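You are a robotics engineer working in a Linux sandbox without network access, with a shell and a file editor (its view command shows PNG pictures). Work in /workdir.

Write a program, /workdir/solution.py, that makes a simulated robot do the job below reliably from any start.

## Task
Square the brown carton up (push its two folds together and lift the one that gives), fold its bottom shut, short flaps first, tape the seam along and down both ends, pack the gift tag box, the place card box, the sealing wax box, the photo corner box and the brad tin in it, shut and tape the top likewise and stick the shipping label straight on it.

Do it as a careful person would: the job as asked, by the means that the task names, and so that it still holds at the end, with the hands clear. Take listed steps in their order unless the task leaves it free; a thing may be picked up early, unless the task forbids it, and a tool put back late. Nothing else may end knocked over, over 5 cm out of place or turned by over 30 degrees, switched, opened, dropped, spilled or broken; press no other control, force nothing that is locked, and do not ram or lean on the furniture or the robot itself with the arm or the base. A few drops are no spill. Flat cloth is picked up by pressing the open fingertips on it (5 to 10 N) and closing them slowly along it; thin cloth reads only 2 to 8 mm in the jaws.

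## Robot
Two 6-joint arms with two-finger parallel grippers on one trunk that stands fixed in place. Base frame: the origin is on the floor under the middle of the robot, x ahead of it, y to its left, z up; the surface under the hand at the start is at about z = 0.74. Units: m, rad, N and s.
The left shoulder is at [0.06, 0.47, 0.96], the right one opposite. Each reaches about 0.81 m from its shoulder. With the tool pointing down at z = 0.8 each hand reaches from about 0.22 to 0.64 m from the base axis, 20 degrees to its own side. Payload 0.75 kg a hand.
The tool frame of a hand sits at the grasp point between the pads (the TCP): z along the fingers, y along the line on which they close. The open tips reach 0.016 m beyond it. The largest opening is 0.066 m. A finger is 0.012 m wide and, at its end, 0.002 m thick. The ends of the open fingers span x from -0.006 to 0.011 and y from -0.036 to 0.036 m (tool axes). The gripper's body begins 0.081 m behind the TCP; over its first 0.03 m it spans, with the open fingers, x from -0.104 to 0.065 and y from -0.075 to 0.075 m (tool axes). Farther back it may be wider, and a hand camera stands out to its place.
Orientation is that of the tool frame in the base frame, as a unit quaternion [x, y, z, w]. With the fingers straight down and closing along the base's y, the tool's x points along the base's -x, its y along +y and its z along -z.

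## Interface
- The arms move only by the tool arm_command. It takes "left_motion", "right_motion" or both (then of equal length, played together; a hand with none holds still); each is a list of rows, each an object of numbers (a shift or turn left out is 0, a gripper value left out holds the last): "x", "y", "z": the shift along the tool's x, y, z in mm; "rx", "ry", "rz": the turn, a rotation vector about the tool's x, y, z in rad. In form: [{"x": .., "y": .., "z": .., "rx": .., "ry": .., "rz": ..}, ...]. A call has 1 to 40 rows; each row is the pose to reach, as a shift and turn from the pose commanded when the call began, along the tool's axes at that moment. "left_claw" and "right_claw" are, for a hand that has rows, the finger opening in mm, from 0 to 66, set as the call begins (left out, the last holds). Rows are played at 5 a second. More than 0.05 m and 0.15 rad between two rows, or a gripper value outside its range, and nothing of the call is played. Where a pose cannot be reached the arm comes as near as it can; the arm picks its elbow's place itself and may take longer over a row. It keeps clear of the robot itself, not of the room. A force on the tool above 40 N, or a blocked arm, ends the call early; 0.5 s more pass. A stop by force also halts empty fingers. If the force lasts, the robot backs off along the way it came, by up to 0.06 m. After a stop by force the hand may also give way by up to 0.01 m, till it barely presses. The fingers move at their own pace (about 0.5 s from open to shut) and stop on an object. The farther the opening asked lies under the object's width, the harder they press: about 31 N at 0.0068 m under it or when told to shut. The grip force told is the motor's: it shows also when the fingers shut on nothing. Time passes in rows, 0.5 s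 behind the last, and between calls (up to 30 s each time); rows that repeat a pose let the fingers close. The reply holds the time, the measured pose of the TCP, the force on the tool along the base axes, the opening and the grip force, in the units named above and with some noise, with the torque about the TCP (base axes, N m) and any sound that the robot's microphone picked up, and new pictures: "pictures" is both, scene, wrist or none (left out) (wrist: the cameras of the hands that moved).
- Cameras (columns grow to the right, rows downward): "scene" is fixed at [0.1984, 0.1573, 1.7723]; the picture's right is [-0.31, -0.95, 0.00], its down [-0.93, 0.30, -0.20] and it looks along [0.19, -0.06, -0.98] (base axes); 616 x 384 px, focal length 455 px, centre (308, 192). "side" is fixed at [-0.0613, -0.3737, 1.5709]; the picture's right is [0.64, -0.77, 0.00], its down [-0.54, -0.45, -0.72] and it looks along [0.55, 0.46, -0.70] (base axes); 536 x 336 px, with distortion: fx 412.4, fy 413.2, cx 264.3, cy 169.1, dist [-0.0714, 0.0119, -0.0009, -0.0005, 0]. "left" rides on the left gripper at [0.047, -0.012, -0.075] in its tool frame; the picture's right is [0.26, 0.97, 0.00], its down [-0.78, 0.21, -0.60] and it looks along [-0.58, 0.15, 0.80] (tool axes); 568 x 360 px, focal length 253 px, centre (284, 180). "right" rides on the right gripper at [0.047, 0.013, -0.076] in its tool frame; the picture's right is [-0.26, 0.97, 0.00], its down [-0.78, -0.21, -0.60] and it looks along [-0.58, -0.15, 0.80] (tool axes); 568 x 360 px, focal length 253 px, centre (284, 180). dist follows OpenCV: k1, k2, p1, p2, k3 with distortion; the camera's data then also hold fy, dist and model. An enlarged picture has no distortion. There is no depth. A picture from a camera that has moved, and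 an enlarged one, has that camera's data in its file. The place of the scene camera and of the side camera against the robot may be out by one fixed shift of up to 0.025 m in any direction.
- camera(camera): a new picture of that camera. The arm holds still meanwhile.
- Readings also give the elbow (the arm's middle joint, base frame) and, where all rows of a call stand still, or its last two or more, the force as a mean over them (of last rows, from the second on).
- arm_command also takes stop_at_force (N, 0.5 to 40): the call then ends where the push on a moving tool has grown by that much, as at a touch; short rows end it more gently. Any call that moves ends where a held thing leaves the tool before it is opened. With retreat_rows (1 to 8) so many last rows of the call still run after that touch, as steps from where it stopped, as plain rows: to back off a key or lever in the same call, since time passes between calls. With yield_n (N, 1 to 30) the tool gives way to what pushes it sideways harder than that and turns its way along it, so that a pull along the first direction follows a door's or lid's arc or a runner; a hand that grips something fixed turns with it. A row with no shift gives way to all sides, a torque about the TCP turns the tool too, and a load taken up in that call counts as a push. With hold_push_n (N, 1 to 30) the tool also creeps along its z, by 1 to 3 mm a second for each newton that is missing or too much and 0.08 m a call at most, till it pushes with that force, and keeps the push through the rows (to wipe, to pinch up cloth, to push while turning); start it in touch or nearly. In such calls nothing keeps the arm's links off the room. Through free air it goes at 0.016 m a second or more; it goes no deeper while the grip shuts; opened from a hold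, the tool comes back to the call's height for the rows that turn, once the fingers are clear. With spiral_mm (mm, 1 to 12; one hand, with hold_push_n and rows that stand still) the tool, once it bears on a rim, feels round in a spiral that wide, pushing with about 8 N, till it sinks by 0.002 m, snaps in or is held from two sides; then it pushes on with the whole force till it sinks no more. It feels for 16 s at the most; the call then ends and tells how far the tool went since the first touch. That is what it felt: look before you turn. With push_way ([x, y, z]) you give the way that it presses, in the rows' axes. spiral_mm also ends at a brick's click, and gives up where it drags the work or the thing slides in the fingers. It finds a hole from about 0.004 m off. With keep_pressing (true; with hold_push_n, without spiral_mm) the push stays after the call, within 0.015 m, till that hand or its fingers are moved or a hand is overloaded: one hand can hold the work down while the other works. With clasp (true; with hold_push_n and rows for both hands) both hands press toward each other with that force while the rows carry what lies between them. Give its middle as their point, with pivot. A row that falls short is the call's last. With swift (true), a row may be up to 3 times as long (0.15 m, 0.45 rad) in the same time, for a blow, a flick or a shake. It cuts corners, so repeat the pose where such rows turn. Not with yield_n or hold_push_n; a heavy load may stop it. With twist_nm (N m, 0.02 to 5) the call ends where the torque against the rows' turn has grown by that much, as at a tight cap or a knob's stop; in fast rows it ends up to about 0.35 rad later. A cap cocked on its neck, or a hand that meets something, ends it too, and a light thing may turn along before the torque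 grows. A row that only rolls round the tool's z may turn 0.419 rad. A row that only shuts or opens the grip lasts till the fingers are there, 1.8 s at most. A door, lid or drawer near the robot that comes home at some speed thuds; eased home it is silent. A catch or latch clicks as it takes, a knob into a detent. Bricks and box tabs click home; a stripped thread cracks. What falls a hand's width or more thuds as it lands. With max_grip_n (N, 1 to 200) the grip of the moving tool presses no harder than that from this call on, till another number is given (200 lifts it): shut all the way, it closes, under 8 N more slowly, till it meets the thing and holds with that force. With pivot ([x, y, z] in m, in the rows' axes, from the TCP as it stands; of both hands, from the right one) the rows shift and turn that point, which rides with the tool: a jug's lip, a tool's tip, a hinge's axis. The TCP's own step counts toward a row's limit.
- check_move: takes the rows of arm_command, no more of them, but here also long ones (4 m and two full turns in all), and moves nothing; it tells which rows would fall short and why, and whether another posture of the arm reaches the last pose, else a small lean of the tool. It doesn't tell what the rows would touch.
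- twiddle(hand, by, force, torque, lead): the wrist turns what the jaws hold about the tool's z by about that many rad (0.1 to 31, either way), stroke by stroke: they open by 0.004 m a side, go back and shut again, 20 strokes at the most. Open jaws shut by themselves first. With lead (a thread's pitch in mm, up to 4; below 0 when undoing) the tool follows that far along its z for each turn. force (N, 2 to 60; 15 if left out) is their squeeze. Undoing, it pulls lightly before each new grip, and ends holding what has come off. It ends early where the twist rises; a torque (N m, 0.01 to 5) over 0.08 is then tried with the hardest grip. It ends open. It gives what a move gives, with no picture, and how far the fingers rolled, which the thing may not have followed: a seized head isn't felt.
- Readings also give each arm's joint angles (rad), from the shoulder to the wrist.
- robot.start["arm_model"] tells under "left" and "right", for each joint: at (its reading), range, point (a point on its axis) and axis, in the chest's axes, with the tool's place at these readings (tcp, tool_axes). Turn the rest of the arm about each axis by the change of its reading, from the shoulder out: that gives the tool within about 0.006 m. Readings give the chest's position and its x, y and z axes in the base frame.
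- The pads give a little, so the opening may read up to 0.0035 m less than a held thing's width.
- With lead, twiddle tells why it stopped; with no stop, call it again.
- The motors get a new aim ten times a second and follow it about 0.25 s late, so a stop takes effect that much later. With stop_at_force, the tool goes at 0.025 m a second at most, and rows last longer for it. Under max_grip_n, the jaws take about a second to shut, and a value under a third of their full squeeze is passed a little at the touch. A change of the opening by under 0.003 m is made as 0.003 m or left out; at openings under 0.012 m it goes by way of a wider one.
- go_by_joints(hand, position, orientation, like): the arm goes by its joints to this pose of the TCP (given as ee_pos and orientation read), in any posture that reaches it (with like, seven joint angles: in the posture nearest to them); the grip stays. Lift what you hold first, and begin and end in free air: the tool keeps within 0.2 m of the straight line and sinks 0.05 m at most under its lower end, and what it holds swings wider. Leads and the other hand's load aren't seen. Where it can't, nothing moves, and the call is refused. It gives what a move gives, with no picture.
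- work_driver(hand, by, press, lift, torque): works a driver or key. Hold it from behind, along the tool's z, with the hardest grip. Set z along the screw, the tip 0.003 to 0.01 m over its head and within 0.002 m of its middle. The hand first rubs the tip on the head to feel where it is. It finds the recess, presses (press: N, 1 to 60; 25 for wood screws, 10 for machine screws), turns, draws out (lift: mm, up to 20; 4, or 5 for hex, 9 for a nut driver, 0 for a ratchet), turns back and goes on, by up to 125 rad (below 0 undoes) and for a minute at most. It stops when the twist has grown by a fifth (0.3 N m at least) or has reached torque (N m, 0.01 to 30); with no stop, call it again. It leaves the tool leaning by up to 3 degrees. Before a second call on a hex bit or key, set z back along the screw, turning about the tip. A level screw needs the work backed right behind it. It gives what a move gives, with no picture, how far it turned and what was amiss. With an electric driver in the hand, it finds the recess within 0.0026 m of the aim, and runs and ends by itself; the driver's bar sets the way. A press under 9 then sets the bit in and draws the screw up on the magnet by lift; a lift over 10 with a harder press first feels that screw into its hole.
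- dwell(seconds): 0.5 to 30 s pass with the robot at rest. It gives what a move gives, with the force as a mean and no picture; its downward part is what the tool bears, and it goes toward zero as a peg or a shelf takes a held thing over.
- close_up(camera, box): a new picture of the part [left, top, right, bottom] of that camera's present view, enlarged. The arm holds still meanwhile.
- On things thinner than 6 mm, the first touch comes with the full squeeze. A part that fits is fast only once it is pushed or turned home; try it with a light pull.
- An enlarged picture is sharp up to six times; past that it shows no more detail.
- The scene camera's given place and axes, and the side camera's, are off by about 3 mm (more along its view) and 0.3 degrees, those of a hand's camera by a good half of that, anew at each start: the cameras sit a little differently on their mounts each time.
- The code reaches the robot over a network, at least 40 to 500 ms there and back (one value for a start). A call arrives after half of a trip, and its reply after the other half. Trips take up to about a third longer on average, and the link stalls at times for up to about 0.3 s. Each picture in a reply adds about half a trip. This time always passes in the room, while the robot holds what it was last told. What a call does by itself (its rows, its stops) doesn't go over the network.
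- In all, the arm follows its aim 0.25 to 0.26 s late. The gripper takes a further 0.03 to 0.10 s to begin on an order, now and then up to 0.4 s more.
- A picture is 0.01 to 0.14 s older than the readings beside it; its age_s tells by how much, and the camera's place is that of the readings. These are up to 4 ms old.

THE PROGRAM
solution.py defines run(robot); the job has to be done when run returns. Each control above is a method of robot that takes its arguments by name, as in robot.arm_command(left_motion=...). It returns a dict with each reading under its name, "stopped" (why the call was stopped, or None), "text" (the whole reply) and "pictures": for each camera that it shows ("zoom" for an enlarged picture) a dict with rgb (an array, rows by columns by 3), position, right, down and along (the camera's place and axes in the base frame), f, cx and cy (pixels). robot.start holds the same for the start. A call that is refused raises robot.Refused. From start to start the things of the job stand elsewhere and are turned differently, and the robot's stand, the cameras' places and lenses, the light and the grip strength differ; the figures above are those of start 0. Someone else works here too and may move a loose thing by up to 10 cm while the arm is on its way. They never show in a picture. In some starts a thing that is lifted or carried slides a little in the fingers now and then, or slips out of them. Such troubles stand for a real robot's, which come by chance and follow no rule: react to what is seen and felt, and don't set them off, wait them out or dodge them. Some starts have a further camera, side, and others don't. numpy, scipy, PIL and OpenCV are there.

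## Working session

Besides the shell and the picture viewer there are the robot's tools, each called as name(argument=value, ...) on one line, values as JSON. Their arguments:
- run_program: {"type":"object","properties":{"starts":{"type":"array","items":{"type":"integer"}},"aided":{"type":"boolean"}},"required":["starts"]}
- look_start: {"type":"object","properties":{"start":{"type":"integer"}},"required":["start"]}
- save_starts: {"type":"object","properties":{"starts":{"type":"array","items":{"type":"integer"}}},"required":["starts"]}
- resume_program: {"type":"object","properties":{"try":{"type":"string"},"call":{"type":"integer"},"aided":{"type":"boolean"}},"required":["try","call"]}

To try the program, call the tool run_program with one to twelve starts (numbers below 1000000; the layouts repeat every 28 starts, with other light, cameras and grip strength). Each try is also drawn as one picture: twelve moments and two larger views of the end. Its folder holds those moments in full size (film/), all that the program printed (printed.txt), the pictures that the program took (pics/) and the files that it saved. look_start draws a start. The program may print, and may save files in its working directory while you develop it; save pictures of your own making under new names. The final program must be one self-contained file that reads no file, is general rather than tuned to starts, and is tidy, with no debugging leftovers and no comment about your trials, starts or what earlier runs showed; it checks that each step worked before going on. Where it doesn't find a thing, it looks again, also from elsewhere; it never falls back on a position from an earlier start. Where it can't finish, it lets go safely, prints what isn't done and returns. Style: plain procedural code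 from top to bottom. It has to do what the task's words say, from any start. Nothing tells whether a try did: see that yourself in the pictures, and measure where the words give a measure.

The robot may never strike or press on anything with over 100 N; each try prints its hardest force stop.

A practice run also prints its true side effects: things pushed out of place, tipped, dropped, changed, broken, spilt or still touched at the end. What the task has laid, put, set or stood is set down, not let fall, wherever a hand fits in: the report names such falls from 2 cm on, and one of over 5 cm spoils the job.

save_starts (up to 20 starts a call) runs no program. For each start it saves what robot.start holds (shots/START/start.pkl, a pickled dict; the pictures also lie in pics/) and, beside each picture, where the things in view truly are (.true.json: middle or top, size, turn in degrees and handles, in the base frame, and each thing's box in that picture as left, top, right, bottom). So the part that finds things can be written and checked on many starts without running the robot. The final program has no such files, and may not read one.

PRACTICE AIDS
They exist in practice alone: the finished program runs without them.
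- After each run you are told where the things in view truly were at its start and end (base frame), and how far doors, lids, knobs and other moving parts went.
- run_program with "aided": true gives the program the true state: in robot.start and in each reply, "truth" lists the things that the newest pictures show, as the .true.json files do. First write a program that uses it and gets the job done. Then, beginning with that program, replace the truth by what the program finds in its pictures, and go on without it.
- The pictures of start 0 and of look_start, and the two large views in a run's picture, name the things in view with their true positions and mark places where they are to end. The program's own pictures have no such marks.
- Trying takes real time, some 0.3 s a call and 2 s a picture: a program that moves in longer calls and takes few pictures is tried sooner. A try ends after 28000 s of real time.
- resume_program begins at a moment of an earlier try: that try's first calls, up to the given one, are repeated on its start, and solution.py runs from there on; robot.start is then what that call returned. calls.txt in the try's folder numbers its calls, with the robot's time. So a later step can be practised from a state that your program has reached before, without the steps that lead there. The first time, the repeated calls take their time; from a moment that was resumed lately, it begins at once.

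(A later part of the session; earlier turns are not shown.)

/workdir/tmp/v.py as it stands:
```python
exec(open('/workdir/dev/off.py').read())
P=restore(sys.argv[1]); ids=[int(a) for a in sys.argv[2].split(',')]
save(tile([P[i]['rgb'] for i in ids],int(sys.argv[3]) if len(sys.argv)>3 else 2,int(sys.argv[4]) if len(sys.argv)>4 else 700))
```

run_program(starts=[1,6,8,9,10,12,0,2,5,13,18,19], aided=true)

```text
start 1: the program ran to its end; ended at 1384 s after 763 calls; force stops 0; side effects: none; picture: runs/116_start1/film.png
truly, at the start (base frame, m): brown carton middle [0.418, 0.033, 0.742], turned -77.0 degrees; gift tag box middle [0.518, 0.333, 0.759], turned -92.0 degrees; brown carton inside top [0.377, 0.023, 0.818], turned -77.0 degrees; place card box middle [0.52, 0.243, 0.76], turned -86.0 degrees; sealing wax box middle [0.383, 0.33, 0.757], turned -86.0 degrees; photo corner box middle [0.41, 0.241, 0.758], turned -92.0 degrees; brad tin middle [0.33, 0.239, 0.756], turned -89.0 degrees; shipping label middle [0.352, -0.47, 0.815], turned -78.0 degrees; brown carton back bottom flap middle [0.368, -0.133, 0.751], turned to 0.0 degrees (shut 90.0, open 0.0); brown carton front bottom flap middle [0.334, 0.013, 0.742], turned to 0.0 degrees (shut 90.0, open 0.0); brown carton left bottom flap middle [0.33, 0.048, 0.748], turned to 0.0 degrees (shut 90.0, open 0.0); order tray middle [0.434, 0.286, 0.745], turned -89.0 degrees; brown carton back wall middle [0.452, -0.113, 0.751], turned to 178.0 degrees (shut 90.0, open 0.0); brown carton left wall middle [0.41, 0.067, 0.748], turned to 2.0 degrees (shut 90.0, open 0.0); brown carton back top flap middle [0.536, -0.094, 0.751], turned to 0.0 degrees (shut 90.0, open 0.0); brown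 carton left top flap middle [0.491, 0.086, 0.748], turned to 0.0 degrees (shut 90.0, open 0.0)
truly, at the end (base frame, m): brown carton middle [0.436, 0.073, 0.79], turned -45.0 degrees; gift tag box middle [0.358, 0.027, 0.76], turned 137.0 degrees; brown carton inside top [0.382, 0.019, 0.748], turned -45.0 degrees; place card box middle [0.378, 0.016, 0.787], turned 137.0 degrees; sealing wax box middle [0.4, -0.011, 0.758], turned 137.0 degrees; photo corner box middle [0.399, 0.029, 0.814], turned 136.0 degrees; brad tin middle [0.361, -0.012, 0.812], turned 136.0 degrees; shipping label middle [0.37, 0.007, 0.84], turned -135.0 degrees; label feeder middle [0.377, -0.465, 0.777], turned -78.0 degrees; checked napkin middle [0.609, -0.634, 0.76], its own corners [[0.537, -0.585, 0.741], [0.578, -0.693, 0.741], [0.577, -0.67, 0.778], [0.665, -0.513, 0.743]], 22% lying open
truly, parts that move: brown carton back bottom flap turns from 90 (shut) to 0 (open) degrees: 0 at the start, -1.5 to 90.8 on the way, 90 at the end; brown carton front bottom flap turns from 90 (shut) to 0 (open) degrees: 0 at the start, -1.4 to 90.8 on the way, 90 at the end; brown carton left bottom flap turns from 90 (shut) to 0 (open) degrees: 0 at the start, 0 to 164.6 on the way, 89.7 at the end; brown carton back wall turns from 90 (shut) to 0 (open) degrees: 178 at the start, 56.6 to 178 on the way, 92.6 at the end; brown carton left wall turns from 90 (shut) to 0 (open) degrees: 2 at the start, 2 to 123.4 on the way, 87.4 at the end; brown carton back top flap turns from 90 (shut) to 0 (open) degrees: 0 at the start, -1.3 to 90.5 on the way, 90.4 at the end; brown carton left top flap turns from 90 (shut) to 0 (open) degrees: 0 at the start, 0 to 163 on the way, 97 at the end; brown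 carton front top flap turns from 90 (shut) to 0 (open) degrees: 0 at the start, 0 to 90.5 on the way, 90.5 at the end
DONE []

start 6: the program ran to its end; ended at 1392 s after 782 calls; force stops 0; side effects: none; picture: runs/116_start6/film.png
truly, at the start (base frame, m): brown carton middle [0.428, 0.015, 0.742], turned -76.0 degrees; gift tag box middle [0.579, 0.325, 0.759], turned -93.0 degrees; brown carton inside top [0.387, 0.005, 0.818], turned -76.0 degrees; place card box middle [0.578, 0.235, 0.76], turned -87.0 degrees; sealing wax box middle [0.444, 0.326, 0.757], turned -87.0 degrees; photo corner box middle [0.468, 0.236, 0.758], turned -93.0 degrees; brad tin middle [0.388, 0.236, 0.756], turned -90.0 degrees; shipping label middle [0.439, -0.502, 0.815], turned -94.0 degrees; brown carton front bottom flap middle [0.344, -0.006, 0.742], turned to 0.0 degrees (shut 90.0, open 0.0); brown carton left bottom flap middle [0.339, 0.029, 0.748], turned to 0.0 degrees (shut 90.0, open 0.0); order tray middle [0.493, 0.28, 0.745], turned -90.0 degrees; brown carton left wall middle [0.42, 0.049, 0.748], turned to 2.0 degrees (shut 90.0, open 0.0); brown carton back bottom flap middle [0.38, -0.151, 0.751], turned to 0.0 degrees (shut 90.0, open 0.0); brown carton left top flap middle [0.5, 0.069, 0.748], turned to 0.0 degrees (shut 90.0, open 0.0); brown carton front top flap middle [0.512, 0.035, 0.742], turned to 0.0 degrees (shut 90.0, open 0.0); brown carton back wall middle [0.463, -0.131, 0.751], turned to 178.0 degrees (shut 90.0, open 0.0)
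truly, at the end (base frame, m): brown carton middle [0.294, 0.036, 0.79], turned 90.0 degrees; gift tag box middle [0.384, 0.015, 0.76], turned -89.0 degrees; brown carton inside top [0.371, 0.035, 0.748], turned 90.0 degrees; place card box middle [0.376, 0.037, 0.788], turned -91.0 degrees; sealing wax box middle [0.383, 0.067, 0.758], turned -90.0 degrees; photo corner box middle [0.355, 0.034, 0.816], turned -91.0 degrees; brad tin middle [0.392, 0.251, 0.756], turned -86.0 degrees; shipping label middle [0.439, -0.502, 0.815], turned -94.0 degrees; label feeder middle [0.465, -0.504, 0.777], turned -94.0 degrees
truly, parts that move: brown carton front bottom flap turns from 90 (shut) to 0 (open) degrees: 0 at the start, -1.4 to 90.4 on the way, 90.3 at the end; brown carton left bottom flap turns from 90 (shut) to 0 (open) degrees: 0 at the start, 0 to 160.5 on the way, 90 at the end; brown carton left wall turns from 90 (shut) to 0 (open) degrees: 2 at the start, 2 to 123.6 on the way, 87.4 at the end; brown carton back bottom flap turns from 90 (shut) to 0 (open) degrees: 0 at the start, -1.5 to 90.6 on the way, 90.2 at the end; brown carton left top flap turns from 90 (shut) to 0 (open) degrees: 0 at the start, 0 to 0 on the way, 0 at the end; brown carton front top flap turns from 90 (shut) to 0 (open) degrees: 0 at the start, -0.6 to 1.3 on the way, 0.8 at the end; brown carton back wall turns from 90 (shut) to 0 (open) degrees: 178 at the start, 56.4 to 178 on the way, 92.6 at the end; brown carton back top flap turns from 90 (shut) to 0 (open) degrees: 0 at the start, -0.3 to 1.7 on the way, 0.8 at the end
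FAILED pack pack Failed the brad tin could not be packed ['pack:1978']
FAILED pack pack Failed the brad tin could not be packed ['pack:1978']
FAILED pack pack Failed the brad tin could not be packed ['pack:1978']
FAILED pack pack Failed the brad tin could not be packed ['pack:1978']

start 8: the program ran to its end; ended at 1578 s after 1001 calls; force stops 0; side effects: none; picture: runs/116_start8/film.png
truly, at the start (base frame, m): brown carton middle [0.48, 0.19, 0.742], turned -90.0 degrees; gift tag box middle [0.57, 0.49, 0.759], turned -93.0 degrees; brown carton inside top [0.438, 0.19, 0.818], turned -90.0 degrees; place card box middle [0.57, 0.4, 0.76], turned -87.0 degrees; sealing wax box middle [0.435, 0.49, 0.757], turned -87.0 degrees; photo corner box middle [0.46, 0.4, 0.758], turned -93.0 degrees; brad tin middle [0.38, 0.4, 0.756], turned -90.0 degrees; shipping label middle [0.464, -0.325, 0.815], turned -90.0 degrees; brown carton back bottom flap middle [0.394, 0.04, 0.751], turned to 0.0 degrees (shut 90.0, open 0.0); brown carton back wall middle [0.48, 0.04, 0.751], turned to 178.0 degrees (shut 90.0, open 0.0); brown carton front bottom flap middle [0.394, 0.19, 0.742], turned to 0.0 degrees (shut 90.0, open 0.0); order tray middle [0.485, 0.445, 0.745], turned -90.0 degrees; brown carton left bottom flap middle [0.398, 0.225, 0.748], turned to 0.0 degrees (shut 90.0, open 0.0); brown carton left wall middle [0.48, 0.225, 0.748], turned to 2.0 degrees (shut 90.0, open 0.0); brown carton back top flap middle [0.567, 0.04, 0.751], turned to 0.0 degrees (shut 90.0, open 0.0); blue tape gun middle [0.496, -0.164, 0.769], turned 0.0 degrees
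truly, at the end (base frame, m): brown carton middle [0.45, 0.109, 0.79], turned -44.0 degrees; gift tag box middle [0.377, 0.063, 0.76], turned 137.0 degrees; brown carton inside top [0.397, 0.053, 0.748], turned -44.0 degrees; place card box middle [0.393, 0.049, 0.787], turned 139.0 degrees; sealing wax box middle [0.411, 0.025, 0.758], turned 137.0 degrees; photo corner box middle [0.413, 0.067, 0.815], turned 138.0 degrees; brad tin middle [0.381, 0.022, 0.812], turned 138.0 degrees; shipping label middle [0.386, 0.036, 0.84], turned -134.0 degrees; order tray middle [0.485, 0.445, 0.745], turned -90.0 degrees
truly, parts that move: brown carton back bottom flap turns from 90 (shut) to 0 (open) degrees: 0 at the start, -1.5 to 90.5 on the way, 90 at the end; brown carton back wall turns from 90 (shut) to 0 (open) degrees: 178 at the start, 54.3 to 178 on the way, 92.6 at the end; brown carton front bottom flap turns from 90 (shut) to 0 (open) degrees: 0 at the start, -1.4 to 90.5 on the way, 90 at the end; brown carton left bottom flap turns from 90 (shut) to 0 (open) degrees: 0 at the start, 0 to 159 on the way, 89.7 at the end; brown carton left wall turns from 90 (shut) to 0 (open) degrees: 2 at the start, 2 to 125.7 on the way, 87.4 at the end; brown carton back top flap turns from 90 (shut) to 0 (open) degrees: 0 at the start, -0.5 to 90.4 on the way, 90.3 at the end; brown carton front top flap turns from 90 (shut) to 0 (open) degrees: 0 at the start, -0.1 to 90.5 on the way, 90.4 at the end; brown carton left top flap turns from 90 (shut) to 0 (open) degrees: 0 at the start, 0 to 161.5 on the way, 94.7 at the end
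DONE ['a strip of tape does not seem to hold']

start 9: the program ran to its end; ended at 1791 s after 1079 calls; force stops 0; side effects: none; picture: runs/116_start9/film.png
truly, at the start (base frame, m): brown carton middle [0.45, 0.024, 0.742], turned -93.0 degrees; gift tag box middle [0.578, 0.337, 0.759], turned -92.0 degrees; brown carton inside top [0.408, 0.027, 0.818], turned -93.0 degrees; place card box middle [0.579, 0.247, 0.76], turned -86.0 degrees; sealing wax box middle [0.443, 0.334, 0.757], turned -86.0 degrees; photo corner box middle [0.469, 0.245, 0.758], turned -92.0 degrees; brad tin middle [0.389, 0.243, 0.756], turned -89.0 degrees; shipping label middle [0.456, -0.488, 0.815], turned -110.0 degrees; brown carton back bottom flap middle [0.356, -0.12, 0.751], turned to 0.0 degrees (shut 90.0, open 0.0); brown carton front bottom flap middle [0.364, 0.029, 0.742], turned to 0.0 degrees (shut 90.0, open 0.0); brown carton back wall middle [0.442, -0.125, 0.751], turned to 178.0 degrees (shut 90.0, open 0.0); brown carton left bottom flap middle [0.37, 0.064, 0.748], turned to 0.0 degrees (shut 90.0, open 0.0); brown carton left wall middle [0.452, 0.06, 0.748], turned to 2.0 degrees (shut 90.0, open 0.0); order tray middle [0.493, 0.29, 0.745], turned -89.0 degrees; brown carton back top flap middle [0.528, -0.13, 0.751], turned to 0.0 degrees (shut 90.0, open 0.0); brown carton front top flap middle [0.536, 0.02, 0.742], turned to 0.0 degrees (shut 90.0, open 0.0)
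truly, at the end (base frame, m): brown carton middle [0.429, 0.116, 0.79], turned -41.0 degrees; gift tag box middle [0.358, 0.058, 0.76], turned 140.0 degrees; brown carton inside top [0.378, 0.058, 0.748], turned -41.0 degrees; place card box middle [0.378, 0.051, 0.787], turned 141.0 degrees; sealing wax box middle [0.394, 0.025, 0.758], turned 140.0 degrees; photo corner box middle [0.396, 0.068, 0.815], turned 140.0 degrees; brad tin middle [0.365, 0.025, 0.813], turned 141.0 degrees; shipping label middle [0.362, 0.042, 0.84], turned -137.0 degrees; label feeder middle [0.481, -0.497, 0.777], turned -110.0 degrees
truly, parts that move: brown carton back bottom flap turns from 90 (shut) to 0 (open) degrees: 0 at the start, -1.4 to 90.5 on the way, 90 at the end; brown carton front bottom flap turns from 90 (shut) to 0 (open) degrees: 0 at the start, -1.5 to 90.4 on the way, 90 at the end; brown carton back wall turns from 90 (shut) to 0 (open) degrees: 178 at the start, 55.2 to 178 on the way, 92.6 at the end; brown carton left bottom flap turns from 90 (shut) to 0 (open) degrees: 0 at the start, 0 to 161.5 on the way, 89.7 at the end; brown carton left wall turns from 90 (shut) to 0 (open) degrees: 2 at the start, 2 to 124.8 on the way, 87.4 at the end; brown carton back top flap turns from 90 (shut) to 0 (open) degrees: 0 at the start, -0.2 to 90.4 on the way, 90.4 at the end; brown carton front top flap turns from 90 (shut) to 0 (open) degrees: 0 at the start, -0.2 to 90.5 on the way, 90.5 at the end; brown carton left top flap turns from 90 (shut) to 0 (open) degrees: 0 at the start, 0 to 161.9 on the way, 96.3 at the end
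FAILED stick_label stick_label Failed the label is not straight on the carton ['stick_label:2057']
FAILED stick_label stick_label Failed the label is not straight on the carton ['stick_label:2057']
FAILED stick_label stick_label Failed the label is not straight on the carton ['stick_label:2057']
FAILED stick_label stick_label Failed the label is not straight on the carton ['stick_label:2057']

start 10: the program ran to its end; ended at 1001 s after 533 calls; force stops 0; side effects: none; picture: runs/116_start10/film.png
truly, at the start (base frame, m): brown carton middle [0.494, 0.116, 0.742], turned -87.0 degrees; gift tag box middle [0.609, 0.429, 0.759], turned -90.0 degrees; brown carton inside top [0.452, 0.114, 0.818], turned -87.0 degrees; place card box middle [0.615, 0.339, 0.76], turned -84.0 degrees; sealing wax box middle [0.475, 0.421, 0.757], turned -84.0 degrees; photo corner box middle [0.505, 0.333, 0.758], turned -90.0 degrees; brad tin middle [0.425, 0.328, 0.756], turned -87.0 degrees; shipping label middle [0.566, -0.38, 0.815], turned -105.0 degrees; brown carton left bottom flap middle [0.411, 0.147, 0.748], turned to 0.0 degrees (shut 90.0, open 0.0); brown carton back bottom flap middle [0.415, -0.038, 0.751], turned to 0.0 degrees (shut 90.0, open 0.0); brown carton front bottom flap middle [0.408, 0.112, 0.742], turned to 0.0 degrees (shut 90.0, open 0.0); brown carton left wall middle [0.493, 0.151, 0.748], turned to 2.0 degrees (shut 90.0, open 0.0); order tray middle [0.527, 0.379, 0.745], turned -87.0 degrees; brown carton back wall middle [0.501, -0.034, 0.751], turned to 178.0 degrees (shut 90.0, open 0.0); brown carton left top flap middle [0.575, 0.155, 0.748], turned to 0.0 degrees (shut 90.0, open 0.0); brown carton front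 top flap middle [0.581, 0.12, 0.742], turned to 0.0 degrees (shut 90.0, open 0.0)
truly, at the end (base frame, m): brown carton middle [0.365, 0.113, 0.79], turned 95.0 degrees; gift tag box middle [0.455, 0.103, 0.76], turned -85.0 degrees; brown carton inside top [0.441, 0.12, 0.748], turned 95.0 degrees; place card box middle [0.615, 0.339, 0.76], turned -84.0 degrees; sealing wax box middle [0.447, 0.151, 0.758], turned -85.0 degrees; photo corner box middle [0.505, 0.333, 0.758], turned -90.0 degrees; brad tin middle [0.425, 0.328, 0.756], turned -87.0 degrees; shipping label middle [0.566, -0.38, 0.815], turned -105.0 degrees
truly, parts that move: brown carton left bottom flap turns from 90 (shut) to 0 (open) degrees: 0 at the start, 0 to 170.4 on the way, 90 at the end; brown carton back bottom flap turns from 90 (shut) to 0 (open) degrees: 0 at the start, -1.5 to 90.5 on the way, 90.2 at the end; brown carton front bottom flap turns from 90 (shut) to 0 (open) degrees: 0 at the start, -1.4 to 90.5 on the way, 90.3 at the end; brown carton left wall turns from 90 (shut) to 0 (open) degrees: 2 at the start, 2 to 124.6 on the way, 87.4 at the end; brown carton back wall turns from 90 (shut) to 0 (open) degrees: 178 at the start, 55.4 to 178 on the way, 92.6 at the end; brown carton left top flap turns from 90 (shut) to 0 (open) degrees: 0 at the start, 0 to 0 on the way, 0 at the end; brown carton front top flap turns from 90 (shut) to 0 (open) degrees: 0 at the start, -0.1 to 1.7 on the way, -0.1 at the end; brown carton back top flap turns from 90 (shut) to 0 (open) degrees: 0 at the start, -1.2 to 1.1 on the way, 0.5 at the end
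FAILED pack pack Failed the left hand cannot reach [0.64 0.34 0.86] ['pack:1973', 'pack_one:1929', 'approach:496']
FAILED pack pack Failed the left hand cannot reach [0.64 0.34 0.86] ['pack:1973', 'pack_one:1929', 'approach:496']
FAILED pack pack Failed the left hand cannot reach [0.64 0.34 0.86] ['pack:1973', 'pack_one:1929', 'approach:496']
FAILED pack pack Failed the left hand cannot reach [0.64 0.34 0.86] ['pack:1973', 'pack_one:1929', 'approach:496']

start 12: the program ran to its end; ended at 1624 s after 823 calls; force stops 0; side effects: none; picture: runs/116_start12/film.png
truly, at the start (base frame, m): gift tag box middle [0.519, 0.372, 0.759], turned -93.0 degrees; brown carton inside top [0.403, 0.099, 0.818], turned -105.0 degrees; place card box middle [0.519, 0.282, 0.76], turned -87.0 degrees; sealing wax box middle [0.384, 0.373, 0.757], turned -87.0 degrees; photo corner box middle [0.409, 0.283, 0.758], turned -93.0 degrees; brad tin middle [0.329, 0.283, 0.756], turned -90.0 degrees; shipping label middle [0.341, -0.435, 0.815], turned -102.0 degrees; brown carton back bottom flap middle [0.32, -0.033, 0.751], turned to 0.0 degrees (shut 90.0, open 0.0); brown carton back wall middle [0.404, -0.056, 0.751], turned to 178.0 degrees (shut 90.0, open 0.0); brown carton back top flap middle [0.487, -0.079, 0.751], turned to 0.0 degrees (shut 90.0, open 0.0); brown carton right top flap middle [0.474, -0.112, 0.744], turned to -0.0 degrees (shut 90.0, open 0.0); order tray middle [0.434, 0.327, 0.745], turned -90.0 degrees; brown carton front bottom flap middle [0.36, 0.111, 0.742], turned to 0.0 degrees (shut 90.0, open 0.0); brown carton left bottom flap middle [0.373, 0.144, 0.748], turned to 0.0 degrees (shut 90.0, open 0.0); brown carton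 left wall middle [0.452, 0.122, 0.748], turned to 2.0 degrees (shut 90.0, open 0.0); brown carton front top flap middle [0.526, 0.065, 0.742], turned to 0.0 degrees (shut 90.0, open 0.0)
truly, at the end (base frame, m): brown carton middle [0.43, 0.052, 0.79], turned -39.0 degrees; gift tag box middle [0.363, -0.005, 0.76], turned 143.0 degrees; brown carton inside top [0.382, -0.008, 0.748], turned -39.0 degrees; place card box middle [0.384, -0.01, 0.787], turned 144.0 degrees; sealing wax box middle [0.403, -0.035, 0.758], turned 143.0 degrees; photo corner box middle [0.399, 0.009, 0.815], turned 144.0 degrees; brad tin middle [0.37, -0.037, 0.813], turned 141.0 degrees; shipping label middle [0.372, -0.023, 0.84], turned -128.0 degrees; label feeder middle [0.366, -0.441, 0.777], turned -102.0 degrees
truly, parts that move: brown carton back bottom flap turns from 90 (shut) to 0 (open) degrees: 0 at the start, -1.5 to 90.5 on the way, 90 at the end; brown carton back wall turns from 90 (shut) to 0 (open) degrees: 178 at the start, 56.5 to 178 on the way, 92.6 at the end; brown carton back top flap turns from 90 (shut) to 0 (open) degrees: 0 at the start, 0 to 90.5 on the way, 90.4 at the end; brown carton right top flap turns from 90 (shut) to 0 (open) degrees: -0 at the start, -0 to 159.5 on the way, 94.4 at the end; brown carton front bottom flap turns from 90 (shut) to 0 (open) degrees: 0 at the start, -1.4 to 90.4 on the way, 90 at the end; brown carton left bottom flap turns from 90 (shut) to 0 (open) degrees: 0 at the start, 0 to 161.1 on the way, 89.7 at the end; brown carton left wall turns from 90 (shut) to 0 (open) degrees: 2 at the start, 2 to 123.5 on the way, 87.4 at the end; brown carton front top flap turns from 90 (shut) to 0 (open) degrees: 0 at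 the start, -1.2 to 90.4 on the way, 90.4 at the end
DONE []

start 0: the program ran to its end; ended at 1281 s after 800 calls; force stops 0; side effects: none; picture: runs/116_start0/film.png
truly, at the start (base frame, m): gift tag box middle [0.537, 0.411, 0.759], turned -97.0 degrees; brown carton inside top [0.349, 0.089, 0.818], turned -76.0 degrees; place card box middle [0.531, 0.321, 0.76], turned -91.0 degrees; sealing wax box middle [0.402, 0.42, 0.757], turned -91.0 degrees; photo corner box middle [0.421, 0.329, 0.758], turned -97.0 degrees; brad tin middle [0.341, 0.334, 0.756], turned -94.0 degrees; shipping label middle [0.472, -0.36, 0.815], turned -111.0 degrees; order tray middle [0.449, 0.372, 0.745], turned -94.0 degrees; brown carton back bottom flap middle [0.344, -0.067, 0.751], turned to 0.0 degrees (shut 90.0, open 0.0); brown carton back wall middle [0.427, -0.046, 0.751], turned to 178.0 degrees (shut 90.0, open 0.0); brown carton front bottom flap middle [0.306, 0.078, 0.742], turned to 0.0 degrees (shut 90.0, open 0.0); brown carton left bottom flap middle [0.301, 0.113, 0.748], turned to 0.0 degrees (shut 90.0, open 0.0); brown carton left wall middle [0.381, 0.134, 0.748], turned to 2.0 degrees (shut 90.0, open 0.0); brown carton back top flap middle [0.511, -0.024, 0.751], turned to 0.0 degrees (shut 90.0, open 0.0); blue tape gun middle [0.456, -0.211, 0.769], turned -1.0 degrees; brown carton left top flap middle [0.461, 0.154, 0.748], turned to 0.0 degrees (shut 90.0, open 0.0)
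truly, at the end (base frame, m): brown carton middle [0.431, 0.114, 0.79], turned -48.0 degrees; gift tag box middle [0.348, 0.07, 0.76], turned 136.0 degrees; brown carton inside top [0.374, 0.063, 0.748], turned -48.0 degrees; place card box middle [0.368, 0.059, 0.787], turned 135.0 degrees; sealing wax box middle [0.385, 0.032, 0.758], turned 135.0 degrees; photo corner box middle [0.388, 0.075, 0.815], turned 134.0 degrees; brad tin middle [0.351, 0.032, 0.812], turned 132.0 degrees; shipping label middle [0.364, 0.051, 0.84], turned -138.0 degrees
truly, parts that move: brown carton back bottom flap turns from 90 (shut) to 0 (open) degrees: 0 at the start, -1.5 to 90.7 on the way, 90 at the end; brown carton back wall turns from 90 (shut) to 0 (open) degrees: 178 at the start, 54.8 to 178 on the way, 92.6 at the end; brown carton front bottom flap turns from 90 (shut) to 0 (open) degrees: 0 at the start, -1.4 to 90.7 on the way, 90 at the end; brown carton left bottom flap turns from 90 (shut) to 0 (open) degrees: 0 at the start, 0 to 163.5 on the way, 89.7 at the end; brown carton left wall turns from 90 (shut) to 0 (open) degrees: 2 at the start, 2 to 125.2 on the way, 87.4 at the end; brown carton back top flap turns from 90 (shut) to 0 (open) degrees: 0 at the start, -1.1 to 90.4 on the way, 90.4 at the end; brown carton left top flap turns from 90 (shut) to 0 (open) degrees: 0 at the start, 0 to 160.3 on the way, 94.6 at the end; brown carton front top flap turns from 90 (shut) to 0 (open) degrees: 0 at the start, -0.5 to 90.5 on the way, 90.4 at the end
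DONE []

start 2: the program ran to its end; ended at 1469 s after 799 calls; force stops 0; side effects: none; picture: runs/116_start2/film.png
truly, at the start (base frame, m): brown carton middle [0.413, 0.141, 0.742], turned -96.0 degrees; gift tag box middle [0.502, 0.438, 0.759], turned -91.0 degrees; brown carton inside top [0.371, 0.145, 0.818], turned -96.0 degrees; place card box middle [0.505, 0.348, 0.76], turned -85.0 degrees; sealing wax box middle [0.367, 0.433, 0.757], turned -85.0 degrees; photo corner box middle [0.396, 0.344, 0.758], turned -91.0 degrees; brad tin middle [0.316, 0.341, 0.756], turned -88.0 degrees; shipping label middle [0.409, -0.375, 0.815], turned -106.0 degrees; brown carton back bottom flap middle [0.312, 0.001, 0.751], turned to 0.0 degrees (shut 90.0, open 0.0); brown carton right bottom flap middle [0.312, -0.035, 0.744], turned to -0.0 degrees (shut 90.0, open 0.0); brown carton back wall middle [0.398, -0.008, 0.751], turned to 178.0 degrees (shut 90.0, open 0.0); brown carton right wall middle [0.394, -0.043, 0.744], turned to 2.0 degrees (shut 90.0, open 0.0); brown carton front bottom flap middle [0.327, 0.15, 0.742], turned to 0.0 degrees (shut 90.0, open 0.0); brown carton left bottom flap middle [0.334, 0.184, 0.748], turned to 0.0 degrees (shut 90.0, open 0.0); brown carton left wall middle [0.416, 0.176, 0.748], turned to 2.0 degrees (shut 90.0, open 0.0); brown carton back top flap middle [0.484, -0.017, 0.751], turned to 0.0 degrees (shut 90.0, open 0.0)
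truly, at the end (base frame, m): brown carton middle [0.444, 0.109, 0.79], turned -46.0 degrees; gift tag box middle [0.365, 0.06, 0.76], turned 136.0 degrees; brown carton inside top [0.389, 0.056, 0.748], turned -46.0 degrees; place card box middle [0.384, 0.051, 0.787], turned 136.0 degrees; sealing wax box middle [0.402, 0.026, 0.758], turned 135.0 degrees; photo corner box middle [0.406, 0.069, 0.815], turned 136.0 degrees; brad tin middle [0.369, 0.028, 0.813], turned 140.0 degrees; shipping label middle [0.378, 0.04, 0.84], turned -138.0 degrees; label feeder middle [0.434, -0.382, 0.777], turned -106.0 degrees
truly, parts that move: brown carton back bottom flap turns from 90 (shut) to 0 (open) degrees: 0 at the start, -1.5 to 90.7 on the way, 90 at the end; brown carton right bottom flap turns from 90 (shut) to 0 (open) degrees: -0 at the start, -0 to 171.4 on the way, 89.7 at the end; brown carton back wall turns from 90 (shut) to 0 (open) degrees: 178 at the start, 55.3 to 178 on the way, 92.6 at the end; brown carton right wall turns from 90 (shut) to 0 (open) degrees: 2 at the start, 2 to 124.7 on the way, 87.4 at the end; brown carton front bottom flap turns from 90 (shut) to 0 (open) degrees: 0 at the start, -1.4 to 90.5 on the way, 90 at the end; brown carton left bottom flap turns from 90 (shut) to 0 (open) degrees: 0 at the start, 0 to 165.3 on the way, 89.7 at the end; brown carton left wall turns from 90 (shut) to 0 (open) degrees: 2 at the start, 2 to 124.7 on the way, 87.4 at the end; brown carton back top flap turns from 90 (shut) to 0 (open) degrees: 0 at the start, -1.1 to 90.5 on the way, 90.4 at the end
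DONE []

start 5: the program ran to its end; ended at 1469 s after 820 calls; force stops 0; side effects: none; picture: runs/116_start5/film.png
truly, at the start (base frame, m): brown carton middle [0.43, 0.09, 0.742], turned -90.0 degrees; gift tag box middle [0.52, 0.39, 0.759], turned -93.0 degrees; brown carton inside top [0.388, 0.09, 0.818], turned -90.0 degrees; place card box middle [0.52, 0.3, 0.76], turned -87.0 degrees; sealing wax box middle [0.385, 0.39, 0.757], turned -87.0 degrees; photo corner box middle [0.41, 0.3, 0.758], turned -93.0 degrees; brad tin middle [0.33, 0.3, 0.756], turned -90.0 degrees; shipping label middle [0.414, -0.425, 0.815], turned -90.0 degrees; brown carton back bottom flap middle [0.344, -0.06, 0.751], turned to 0.0 degrees (shut 90.0, open 0.0); brown carton back wall middle [0.43, -0.06, 0.751], turned to 178.0 degrees (shut 90.0, open 0.0); order tray middle [0.435, 0.345, 0.745], turned -90.0 degrees; brown carton front bottom flap middle [0.344, 0.09, 0.742], turned to 0.0 degrees (shut 90.0, open 0.0); brown carton back top flap middle [0.517, -0.06, 0.751], turned to 0.0 degrees (shut 90.0, open 0.0); brown carton left bottom flap middle [0.348, 0.125, 0.748], turned to 0.0 degrees (shut 90.0, open 0.0); brown carton left wall middle [0.43, 0.125, 0.748], turned to 2.0 degrees (shut 90.0, open 0.0); blue tape gun middle [0.446, -0.265, 0.769], turned 0.0 degrees
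truly, at the end (base frame, m): brown carton middle [0.451, 0.042, 0.79], turned -45.0 degrees; gift tag box middle [0.373, -0.005, 0.76], turned 137.0 degrees; brown carton inside top [0.397, -0.012, 0.748], turned -45.0 degrees; place card box middle [0.391, -0.014, 0.787], turned 137.0 degrees; sealing wax box middle [0.41, -0.038, 0.758], turned 136.0 degrees; photo corner box middle [0.416, 0.002, 0.815], turned 136.0 degrees; brad tin middle [0.378, -0.04, 0.813], turned 137.0 degrees; shipping label middle [0.39, -0.027, 0.84], turned -136.0 degrees; label feeder middle [0.44, -0.425, 0.777], turned -90.0 degrees
truly, parts that move: brown carton back bottom flap turns from 90 (shut) to 0 (open) degrees: 0 at the start, -1.5 to 90.5 on the way, 90 at the end; brown carton back wall turns from 90 (shut) to 0 (open) degrees: 178 at the start, 55.6 to 178 on the way, 92.6 at the end; brown carton front bottom flap turns from 90 (shut) to 0 (open) degrees: 0 at the start, -1.4 to 90.5 on the way, 90 at the end; brown carton back top flap turns from 90 (shut) to 0 (open) degrees: 0 at the start, 0 to 90.4 on the way, 90.4 at the end; brown carton left bottom flap turns from 90 (shut) to 0 (open) degrees: 0 at the start, 0 to 160.1 on the way, 89.7 at the end; brown carton left wall turns from 90 (shut) to 0 (open) degrees: 2 at the start, 2 to 124.4 on the way, 87.4 at the end; brown carton front top flap turns from 90 (shut) to 0 (open) degrees: 0 at the start, -1.1 to 90.4 on the way, 90.4 at the end; brown carton left top flap turns from 90 (shut) to 0 (open) degrees: 0 at the start, 0 to 156.6 on the way, 91.7 at the end
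DONE []

start 13: the program ran to its end; ended at 1187 s after 775 calls; force stops 0; side effects: none; picture: runs/116_start13/film.png
truly, at the start (base frame, m): brown carton middle [0.48, 0.09, 0.742], turned -90.0 degrees; gift tag box middle [0.57, 0.39, 0.759], turned -93.0 degrees; brown carton inside top [0.438, 0.09, 0.818], turned -90.0 degrees; place card box middle [0.57, 0.3, 0.76], turned -87.0 degrees; sealing wax box middle [0.435, 0.39, 0.757], turned -87.0 degrees; photo corner box middle [0.46, 0.3, 0.758], turned -93.0 degrees; brad tin middle [0.38, 0.3, 0.756], turned -90.0 degrees; shipping label middle [0.464, -0.425, 0.815], turned -90.0 degrees; order tray middle [0.485, 0.345, 0.745], turned -90.0 degrees; brown carton back bottom flap middle [0.394, -0.06, 0.751], turned to 0.0 degrees (shut 90.0, open 0.0); brown carton front bottom flap middle [0.394, 0.09, 0.742], turned to 0.0 degrees (shut 90.0, open 0.0); brown carton left bottom flap middle [0.398, 0.125, 0.748], turned to 0.0 degrees (shut 90.0, open 0.0); brown carton back wall middle [0.481, -0.06, 0.751], turned to 178.0 degrees (shut 90.0, open 0.0); brown carton left wall middle [0.48, 0.125, 0.748], turned to 2.0 degrees (shut 90.0, open 0.0); brown carton right wall middle [0.481, -0.095, 0.744], turned to 2.0 degrees (shut 90.0, open 0.0); brown carton left top flap middle [0.563, 0.125, 0.748], turned to 0.0 degrees (shut 90.0, open 0.0)
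truly, at the end (base frame, m): brown carton middle [0.46, 0.09, 0.79], turned -47.0 degrees; gift tag box middle [0.38, 0.043, 0.76], turned 135.0 degrees; brown carton inside top [0.404, 0.037, 0.748], turned -47.0 degrees; place card box middle [0.4, 0.033, 0.787], turned 136.0 degrees; sealing wax box middle [0.417, 0.007, 0.758], turned 135.0 degrees; photo corner box middle [0.419, 0.048, 0.815], turned 136.0 degrees; brad tin middle [0.384, 0.005, 0.812], turned 137.0 degrees; shipping label middle [0.393, 0.025, 0.84], turned -137.0 degrees; label feeder middle [0.49, -0.425, 0.777], turned -90.0 degrees
truly, parts that move: brown carton back bottom flap turns from 90 (shut) to 0 (open) degrees: 0 at the start, -1.5 to 90.6 on the way, 90 at the end; brown carton front bottom flap turns from 90 (shut) to 0 (open) degrees: 0 at the start, -1.4 to 90.4 on the way, 90 at the end; brown carton left bottom flap turns from 90 (shut) to 0 (open) degrees: 0 at the start, 0 to 159.5 on the way, 89.7 at the end; brown carton back wall turns from 90 (shut) to 0 (open) degrees: 178 at the start, 54.3 to 178 on the way, 92.6 at the end; brown carton left wall turns from 90 (shut) to 0 (open) degrees: 2 at the start, 2 to 125.7 on the way, 87.4 at the end; brown carton right wall turns from 90 (shut) to 0 (open) degrees: 2 at the start, 2 to 125.7 on the way, 87.4 at the end; brown carton left top flap turns from 90 (shut) to 0 (open) degrees: 0 at the start, 0 to 163.9 on the way, 96.8 at the end; brown carton back top flap turns from 90 (shut) to 0 (open) degrees: 0 at the start, -0.6 to 90.5 on the way, 90.4 at the end
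DONE []

start 18: the program ran to its end; ended at 1283 s after 839 calls; force stops 0; side effects: none; picture: runs/116_start18/film.png
truly, at the start (base frame, m): brown carton middle [0.419, 0.069, 0.742], turned -113.0 degrees; gift tag box middle [0.343, 0.289, 0.759], turned 85.0 degrees; brown carton inside top [0.38, 0.085, 0.818], turned -113.0 degrees; place card box middle [0.347, 0.379, 0.76], turned 91.0 degrees; sealing wax box middle [0.478, 0.284, 0.757], turned 91.0 degrees; photo corner box middle [0.456, 0.375, 0.758], turned 85.0 degrees; brad tin middle [0.536, 0.372, 0.756], turned 88.0 degrees; shipping label middle [0.39, -0.417, 0.815], turned -109.0 degrees; brown carton back bottom flap middle [0.281, -0.037, 0.751], turned to 0.0 degrees (shut 90.0, open 0.0); brown carton back wall middle [0.361, -0.07, 0.751], turned to 178.0 degrees (shut 90.0, open 0.0); order tray middle [0.43, 0.331, 0.745], turned 88.0 degrees; brown carton back top flap middle [0.441, -0.103, 0.751], turned to 0.0 degrees (shut 90.0, open 0.0); brown carton front bottom flap middle [0.339, 0.102, 0.742], turned to 0.0 degrees (shut 90.0, open 0.0); brown carton left bottom flap middle [0.356, 0.133, 0.748], turned to 0.0 degrees (shut 90.0, open 0.0); brown carton left wall middle [0.432, 0.101, 0.748], turned to 2.0 degrees (shut 90.0, open 0.0); brown carton front top flap middle [0.498, 0.035, 0.742], turned to 0.0 degrees (shut 90.0, open 0.0)
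truly, at the end (base frame, m): brown carton middle [0.443, 0.105, 0.79], turned -46.0 degrees; gift tag box middle [0.369, 0.056, 0.76], turned -44.0 degrees; brown carton inside top [0.388, 0.051, 0.748], turned -46.0 degrees; place card box middle [0.386, 0.045, 0.787], turned -43.0 degrees; sealing wax box middle [0.404, 0.022, 0.758], turned -45.0 degrees; photo corner box middle [0.406, 0.062, 0.815], turned -43.0 degrees; brad tin middle [0.37, 0.021, 0.813], turned -45.0 degrees; shipping label middle [0.374, 0.041, 0.84], turned -136.0 degrees; label feeder middle [0.415, -0.425, 0.777], turned -109.0 degrees
truly, parts that move: brown carton back bottom flap turns from 90 (shut) to 0 (open) degrees: 0 at the start, -1.5 to 90.5 on the way, 90 at the end; brown carton back wall turns from 90 (shut) to 0 (open) degrees: 178 at the start, 55.3 to 178 on the way, 92.6 at the end; brown carton back top flap turns from 90 (shut) to 0 (open) degrees: 0 at the start, -1.2 to 90.5 on the way, 90.4 at the end; brown carton front bottom flap turns from 90 (shut) to 0 (open) degrees: 0 at the start, -1.4 to 90.5 on the way, 90 at the end; brown carton left bottom flap turns from 90 (shut) to 0 (open) degrees: 0 at the start, 0 to 160.4 on the way, 89.7 at the end; brown carton left wall turns from 90 (shut) to 0 (open) degrees: 2 at the start, 2 to 124.7 on the way, 87.4 at the end; brown carton front top flap turns from 90 (shut) to 0 (open) degrees: 0 at the start, -0.4 to 90.5 on the way, 90.5 at the end; brown carton left top flap turns from 90 (shut) to 0 (open) degrees: 0 at the start, 0 to 165.2 on the way, 98.2 at the end
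FAILED lay_strip2 lay_strip Failed the tape gun has slid in the hand ['lay_strip:1864', 'pick_gun:1749', 'check_grip:1714']
FAILED lay_strip3 lay_strip Failed the tape gun has slid in the hand ['lay_strip:1864', 'pick_gun:1749', 'check_grip:1714']
FAILED stick_label stick_label Failed the right arm found no way ['stick_label:2034', 'peel_label:2016', 'go:445', 'play:2156', 'play:403', 'carry_on:420', 'hop:343']
FAILED stick_label stick_label Failed the right arm found no way ['stick_label:2034', 'peel_label:2016', 'go:445', 'play:2156', 'play:403', 'carry_on:420', 'hop:343']
DONE []

start 19: the program ran to its end; ended at 1142 s after 729 calls; force stops 0; side effects: none; picture: runs/116_start19/film.png
truly, at the start (base frame, m): brown carton middle [0.495, -0.027, 0.742], turned -82.0 degrees; gift tag box middle [0.62, 0.29, 0.759], turned -93.0 degrees; brown carton inside top [0.453, -0.033, 0.818], turned -82.0 degrees; place card box middle [0.62, 0.2, 0.76], turned -87.0 degrees; sealing wax box middle [0.485, 0.29, 0.757], turned -87.0 degrees; photo corner box middle [0.51, 0.2, 0.758], turned -93.0 degrees; brad tin middle [0.43, 0.2, 0.756], turned -90.0 degrees; shipping label middle [0.486, -0.547, 0.815], turned -97.0 degrees; order tray middle [0.535, 0.245, 0.745], turned -90.0 degrees; brown carton back bottom flap middle [0.43, -0.187, 0.751], turned to 0.0 degrees (shut 90.0, open 0.0); brown carton left bottom flap middle [0.408, -0.004, 0.748], turned to 0.0 degrees (shut 90.0, open 0.0); brown carton front bottom flap middle [0.409, -0.039, 0.742], turned to 0.0 degrees (shut 90.0, open 0.0); brown carton left wall middle [0.49, 0.008, 0.748], turned to 2.0 degrees (shut 90.0, open 0.0); brown carton back wall middle [0.516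, -0.175, 0.751], turned to 178.0 degrees (shut 90.0, open 0.0); brown carton left top flap middle [0.571, 0.02, 0.748], turned to 0.0 degrees (shut 90.0, open 0.0); brown carton front top flap middle [0.58, -0.015, 0.742], turned to 0.0 degrees (shut 90.0, open 0.0)
truly, at the end (base frame, m): brown carton middle [0.303, 0.015, 0.79], turned 92.0 degrees; gift tag box middle [0.392, 0.0, 0.76], turned -88.0 degrees; brown carton inside top [0.379, 0.018, 0.748], turned 92.0 degrees; place card box middle [0.62, 0.201, 0.76], turned -87.0 degrees; sealing wax box middle [0.391, 0.052, 0.758], turned -88.0 degrees; photo corner box middle [0.51, 0.201, 0.758], turned -93.0 degrees; brad tin middle [0.43, 0.202, 0.756], turned -90.0 degrees; shipping label middle [0.486, -0.547, 0.815], turned -97.0 degrees; label feeder middle [0.512, -0.55, 0.777], turned -97.0 degrees
truly, parts that move: brown carton back bottom flap turns from 90 (shut) to 0 (open) degrees: 0 at the start, -1.5 to 90.7 on the way, 90.1 at the end; brown carton left bottom flap turns from 90 (shut) to 0 (open) degrees: 0 at the start, 0 to 161.4 on the way, 90 at the end; brown carton front bottom flap turns from 90 (shut) to 0 (open) degrees: 0 at the start, -1.4 to 90.7 on the way, 90.3 at the end; brown carton left wall turns from 90 (shut) to 0 (open) degrees: 2 at the start, 2 to 124.1 on the way, 87.4 at the end; brown carton back wall turns from 90 (shut) to 0 (open) degrees: 178 at the start, 55.9 to 178 on the way, 92.6 at the end; brown carton left top flap turns from 90 (shut) to 0 (open) degrees: 0 at the start, 0 to 1.4 on the way, 1.2 at the end; brown carton front top flap turns from 90 (shut) to 0 (open) degrees: 0 at the start, -0.2 to 1.3 on the way, 0.2 at the end; brown carton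 back top flap turns from 90 (shut) to 0 (open) degrees: 0 at the start, 0 to 2.1 on the way, 1.4 at the end
FAILED pack pack Failed the left hand cannot reach [0.64 0.2  0.86] ['pack:1973', 'pack_one:1929', 'approach:496']
FAILED pack pack Failed the left hand cannot reach [0.64 0.2  0.86] ['pack:1973', 'pack_one:1929', 'approach:496']
FAILED pack pack Failed the left hand cannot reach [0.64 0.2  0.86] ['pack:1973', 'pack_one:1929', 'approach:496']
FAILED pack pack Failed the left hand cannot reach [0.64 0.2  0.86] ['pack:1973', 'pack_one:1929', 'approach:496']
```

```bash
cd /workdir; ./sm 116 120 | grep -v "^$" | cut -c1-150 | grep -v "FAILED pack\|DONE \[\]"
```

```text
116_start0 0 68 35 107 118 62 115 92 134 96 114 64 117 95 -> end
116_start1 0 62 40 90 128 64 129 100 158 92 128 86 128 106 -> end
116_start2 0 62 42 105 137 75 138 108 179 102 131 71 133 111 -> end
116_start5 0 122 38 103 134 66 130 107 163 93 131 71 129 111 -> end
116_start6 0 66 43 134 143 44 144 109 -> pack
116_start8 0 57 37 88 226 58 341 97 127 84 113 77 111 98 -> end
   lay_strip@145: 356 taped right 55 [0. 0.]
   lay_strip2@327: 636 taped scene 110 [0.923 0.846]
   lay_strip2@327: 641 taped right 111 [0.571 0.571]
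   lay_strip2@327: 750 taped scene 134 [0.923 0.846]
   lay_strip2@327: 755 taped right 135 [0.571 0.571]
   lay_strip2@327: 863 taped scene 158 [0.923 0.846]
   lay_strip2@327: 868 taped right 159 [0.571 0.571]
   end@1001: 1577 DONE ['a strip of tape does not seem to hold']
116_start9 0 57 37 115 244 45 122 98 181 87 123 81 121 -> stick_label
   lay_strip@157: 397 taped right 58 [0.429 0.571]
   pack@450: 933 STOP in row 5 (left hand): the held thing left the tool1] r [ 263 -698 1015] F[0 1 0]
   stick_label@800: 1480 FAILED stick_label stick_label Failed the label is not straight on the carton ['stick_label:2057']
   stick_label@800: 1585 FAILED stick_label stick_label Failed the label is not straight on the carton ['stick_label:2057']
   stick_label@800: 1686 FAILED stick_label stick_label Failed the label is not straight on the carton ['stick_label:2057']
   stick_label@800: 1789 FAILED stick_label stick_label Failed the label is not straight on the carton ['stick_label:2057']
116_start10 0 63 43 104 332 46 137 108 -> pack
116_start12 0 136 45 105 149 51 148 115 201 103 148 72 148 122 -> end
116_start13 0 52 37 82 107 57 111 91 134 78 106 74 107 92 -> end
116_start18 0 52 34 89 108 40 155 92 140 85 145 59 107 117 -> end
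   lay_strip2@239: 405 grip 67 F33 seat [-8.7 -0.   3.5 18.7] w21.7 roller [-299  141  -88] true [-8.2  0.5  4.6 18.4] [-298  140  -89]
   lay_strip2@239: 405 FAILED lay_strip2 lay_strip Failed the tape gun has slid in the hand ['lay_strip:1864', 'pick_gun:1749', 'check_grip
   lay_strip2@239: 407 grip 69 F33 seat [-8.4  0.   3.9 19.6] w21.7 roller [-303  132    1] true [-8.   0.3  5.2 18.3] [-302  132    0]
   lay_strip2@239: 412 grip 71 F33 seat [-7.3  0.   2.7 20.3] w21.7 roller [-323   93  -82] true [-8.   0.   4.7 18.7] [-326   95  -83]
   lay_strip3@537: 873 grip 140 F33 seat [-14.2   0.   11.4  27.8] w21.7 roller [-337  165   -8] true [-13.5   0.9  12.4  27.5] [-335  167 
   lay_strip3@537: 873 FAILED lay_strip3 lay_strip Failed the tape gun has slid in the hand ['lay_strip:1864', 'pick_gun:1749', 'check_grip
   lay_strip3@537: 875 grip 142 F32 seat [-13.8   0.   11.2  28.5] w21.7 roller [-340  154   90] true [-13.8   0.8  12.2  27.9] [-340  156 
   lay_strip3@537: 879 grip 144 F33 seat [-13.4   0.   11.   29.6] w21.7 roller [-322  164   -9] true [-14.2   0.8  13.2  27.6] [-325  168 
   stick_label@745: 1173 FAILED stick_label stick_label Failed the right arm found no way ['stick_label:2034', 'peel_label:2016', 'go:445', 
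   stick_label@745: 1186 FAILED stick_label stick_label Failed the right arm found no way ['stick_label:2034', 'peel_label:2016', 'go:445', 
   ...
116_start19 0 109 38 107 281 44 285 96 -> pack
```

```bash
cd /workdir && python3 tmp/w1.py 116_start8 9 | cut -c1-150; python3 tmp/w1.py 116_start9 9 | cut -c1-150; grep -A8 "MARK stick_label" runs/116_start18/log.txt | cut -c1-200 | tail -5; grep "brad" runs/116_start6/log.txt | sed -n 1,8p; python3 tmp/v.py 116_start8 55,110,111,135 2 560
```

```text
8 399 30 129 F33 true seat [-1.9  2.  -3. ] true-est [ 2  3 -2] err a [-1.   4.2  6.   8.4  3.3] z [-0.5 -6.  -4.6] [0. 0.]
8 400 28 129 F33 true seat [-3.2  5.4 -3.1] true-est [ 2  3 -3] err a [-0.2  6.8  8.1 10.   5.3] z [-0.2 -1.   0.6] [1. 1.]
8 391 27 135 F33 true seat [-1.   3.4 -3.2] true-est [ 3  4 -3] err a [ 0.4  7.6  9.9 10.2  6.1] z [1.  1.2 2.2] [0.571 0.571]
8 392 26 135 F33 true seat [-0.8  3.3 -3.3] true-est [ 1  2 -2] err a [-1.5  6.5  7.9 10.2  5. ] z [ 1.2 -3.3 -1.8] [0.571 0.571]
8 392 26 135 F33 true seat [-1.3  1.8 -3.5] true-est [4 2 1] err a [ 0.4  6.9  7.6 10.3  5.4] z [-1.3 -1.1  1.6] [0.571 0.571]
8 412 41 132 F33 true seat [-1.7  1.9 -3.3] true-est [ 2  2 -2] err a [-0.5  2.2  3.1  3.1 18. ] z [-1.1 -4.6 -4.6] [1. 1.]
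8 414 39 136 F33 true seat [-0.6  6.  -3.2] true-est [ 3  1 -2] err a [ 0.7  2.5  2.9  2.6 18.1] z [ 0.7 -0.6 -1.4] [1. 1.]
9 397 -32 134 F33 true seat [3.9 4.4 0.1] true-est [ 0 -2  1] err a [-1.1  6.2  7.3 10.3  4. ] z [-0.3 -1.9 -1.2] [0.429 0.571]
9 396 -33 135 F33 true seat [2.4 1.  0.3] true-est [-1 -2 -1] err a [-0.1  4.2  6.1  8.1  4.7] z [1.1 2.4 0.5] [1. 1.]
9 406 -33 137 F30 true seat [2.8 1.  1. ] true-est [ 0 -2 -1] err a [-0.1  3.1  4.4  5.   2.9] z [-3.7 -1.3 -1.8] [1. 1.]
9 411 12 133 F34 true seat [ 1.1  2.5 -0. ] true-est [ 1 -1  1] err a [ 0.4 -0.   1.1  1.3 15.8] z [-0.9  1.5 -1.6] [1. 1.]
9 415 11 139 F33 true seat [2.3 0.6 0.4] true-est [ 0 -1 -1] err a [ 0.4 -0.8  0.1  1.1 17.4] z [ 0.9 -1.9 -3.5] [1. 1.]
1173 REFUSED go_by_joints right it found no way there; nothing moved [-0.73  0.44  2.5   1.18  1.18  1.87] [-0.72  0.47  0.    2.49  1.19  1.17  1.84]
1173 FAILED stick_label stick_label Failed the right arm found no way ['stick_label:2034', 'peel_label:2016', 'go:445', 'play:2156', 'play:403', 'carry_on:420', 'hop:343']
1180 label scene 208 [ 391 -417] -19.0 m0.86
1180 label scene 209 [ 391 -417] -19.0 m0.85
1186 SHORT right hand out of reach, approached as far as the arm can: row 6 (row 6: the arm would meet the robot's body; 
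 925 brad tin scene 119 [268 255] -32.0 m0.42
 925 brad tin scene 120 [252 279] -32.0 m0.43
 932 brad tin left 121 [240 271] -32.0 m0.44
 932 brad tin scene 122 [268 271] -32.0 m0.43
 936 brad tin scene 123 [251 291] -32.0 m0.43
 936 brad tin scene 124 [252 286] -40.0 m0.43
 943 brad tin left 125 [239 280] -40.0 m0.44
 943 brad tin scene 126 [250 274] -40.0 m0.43
```

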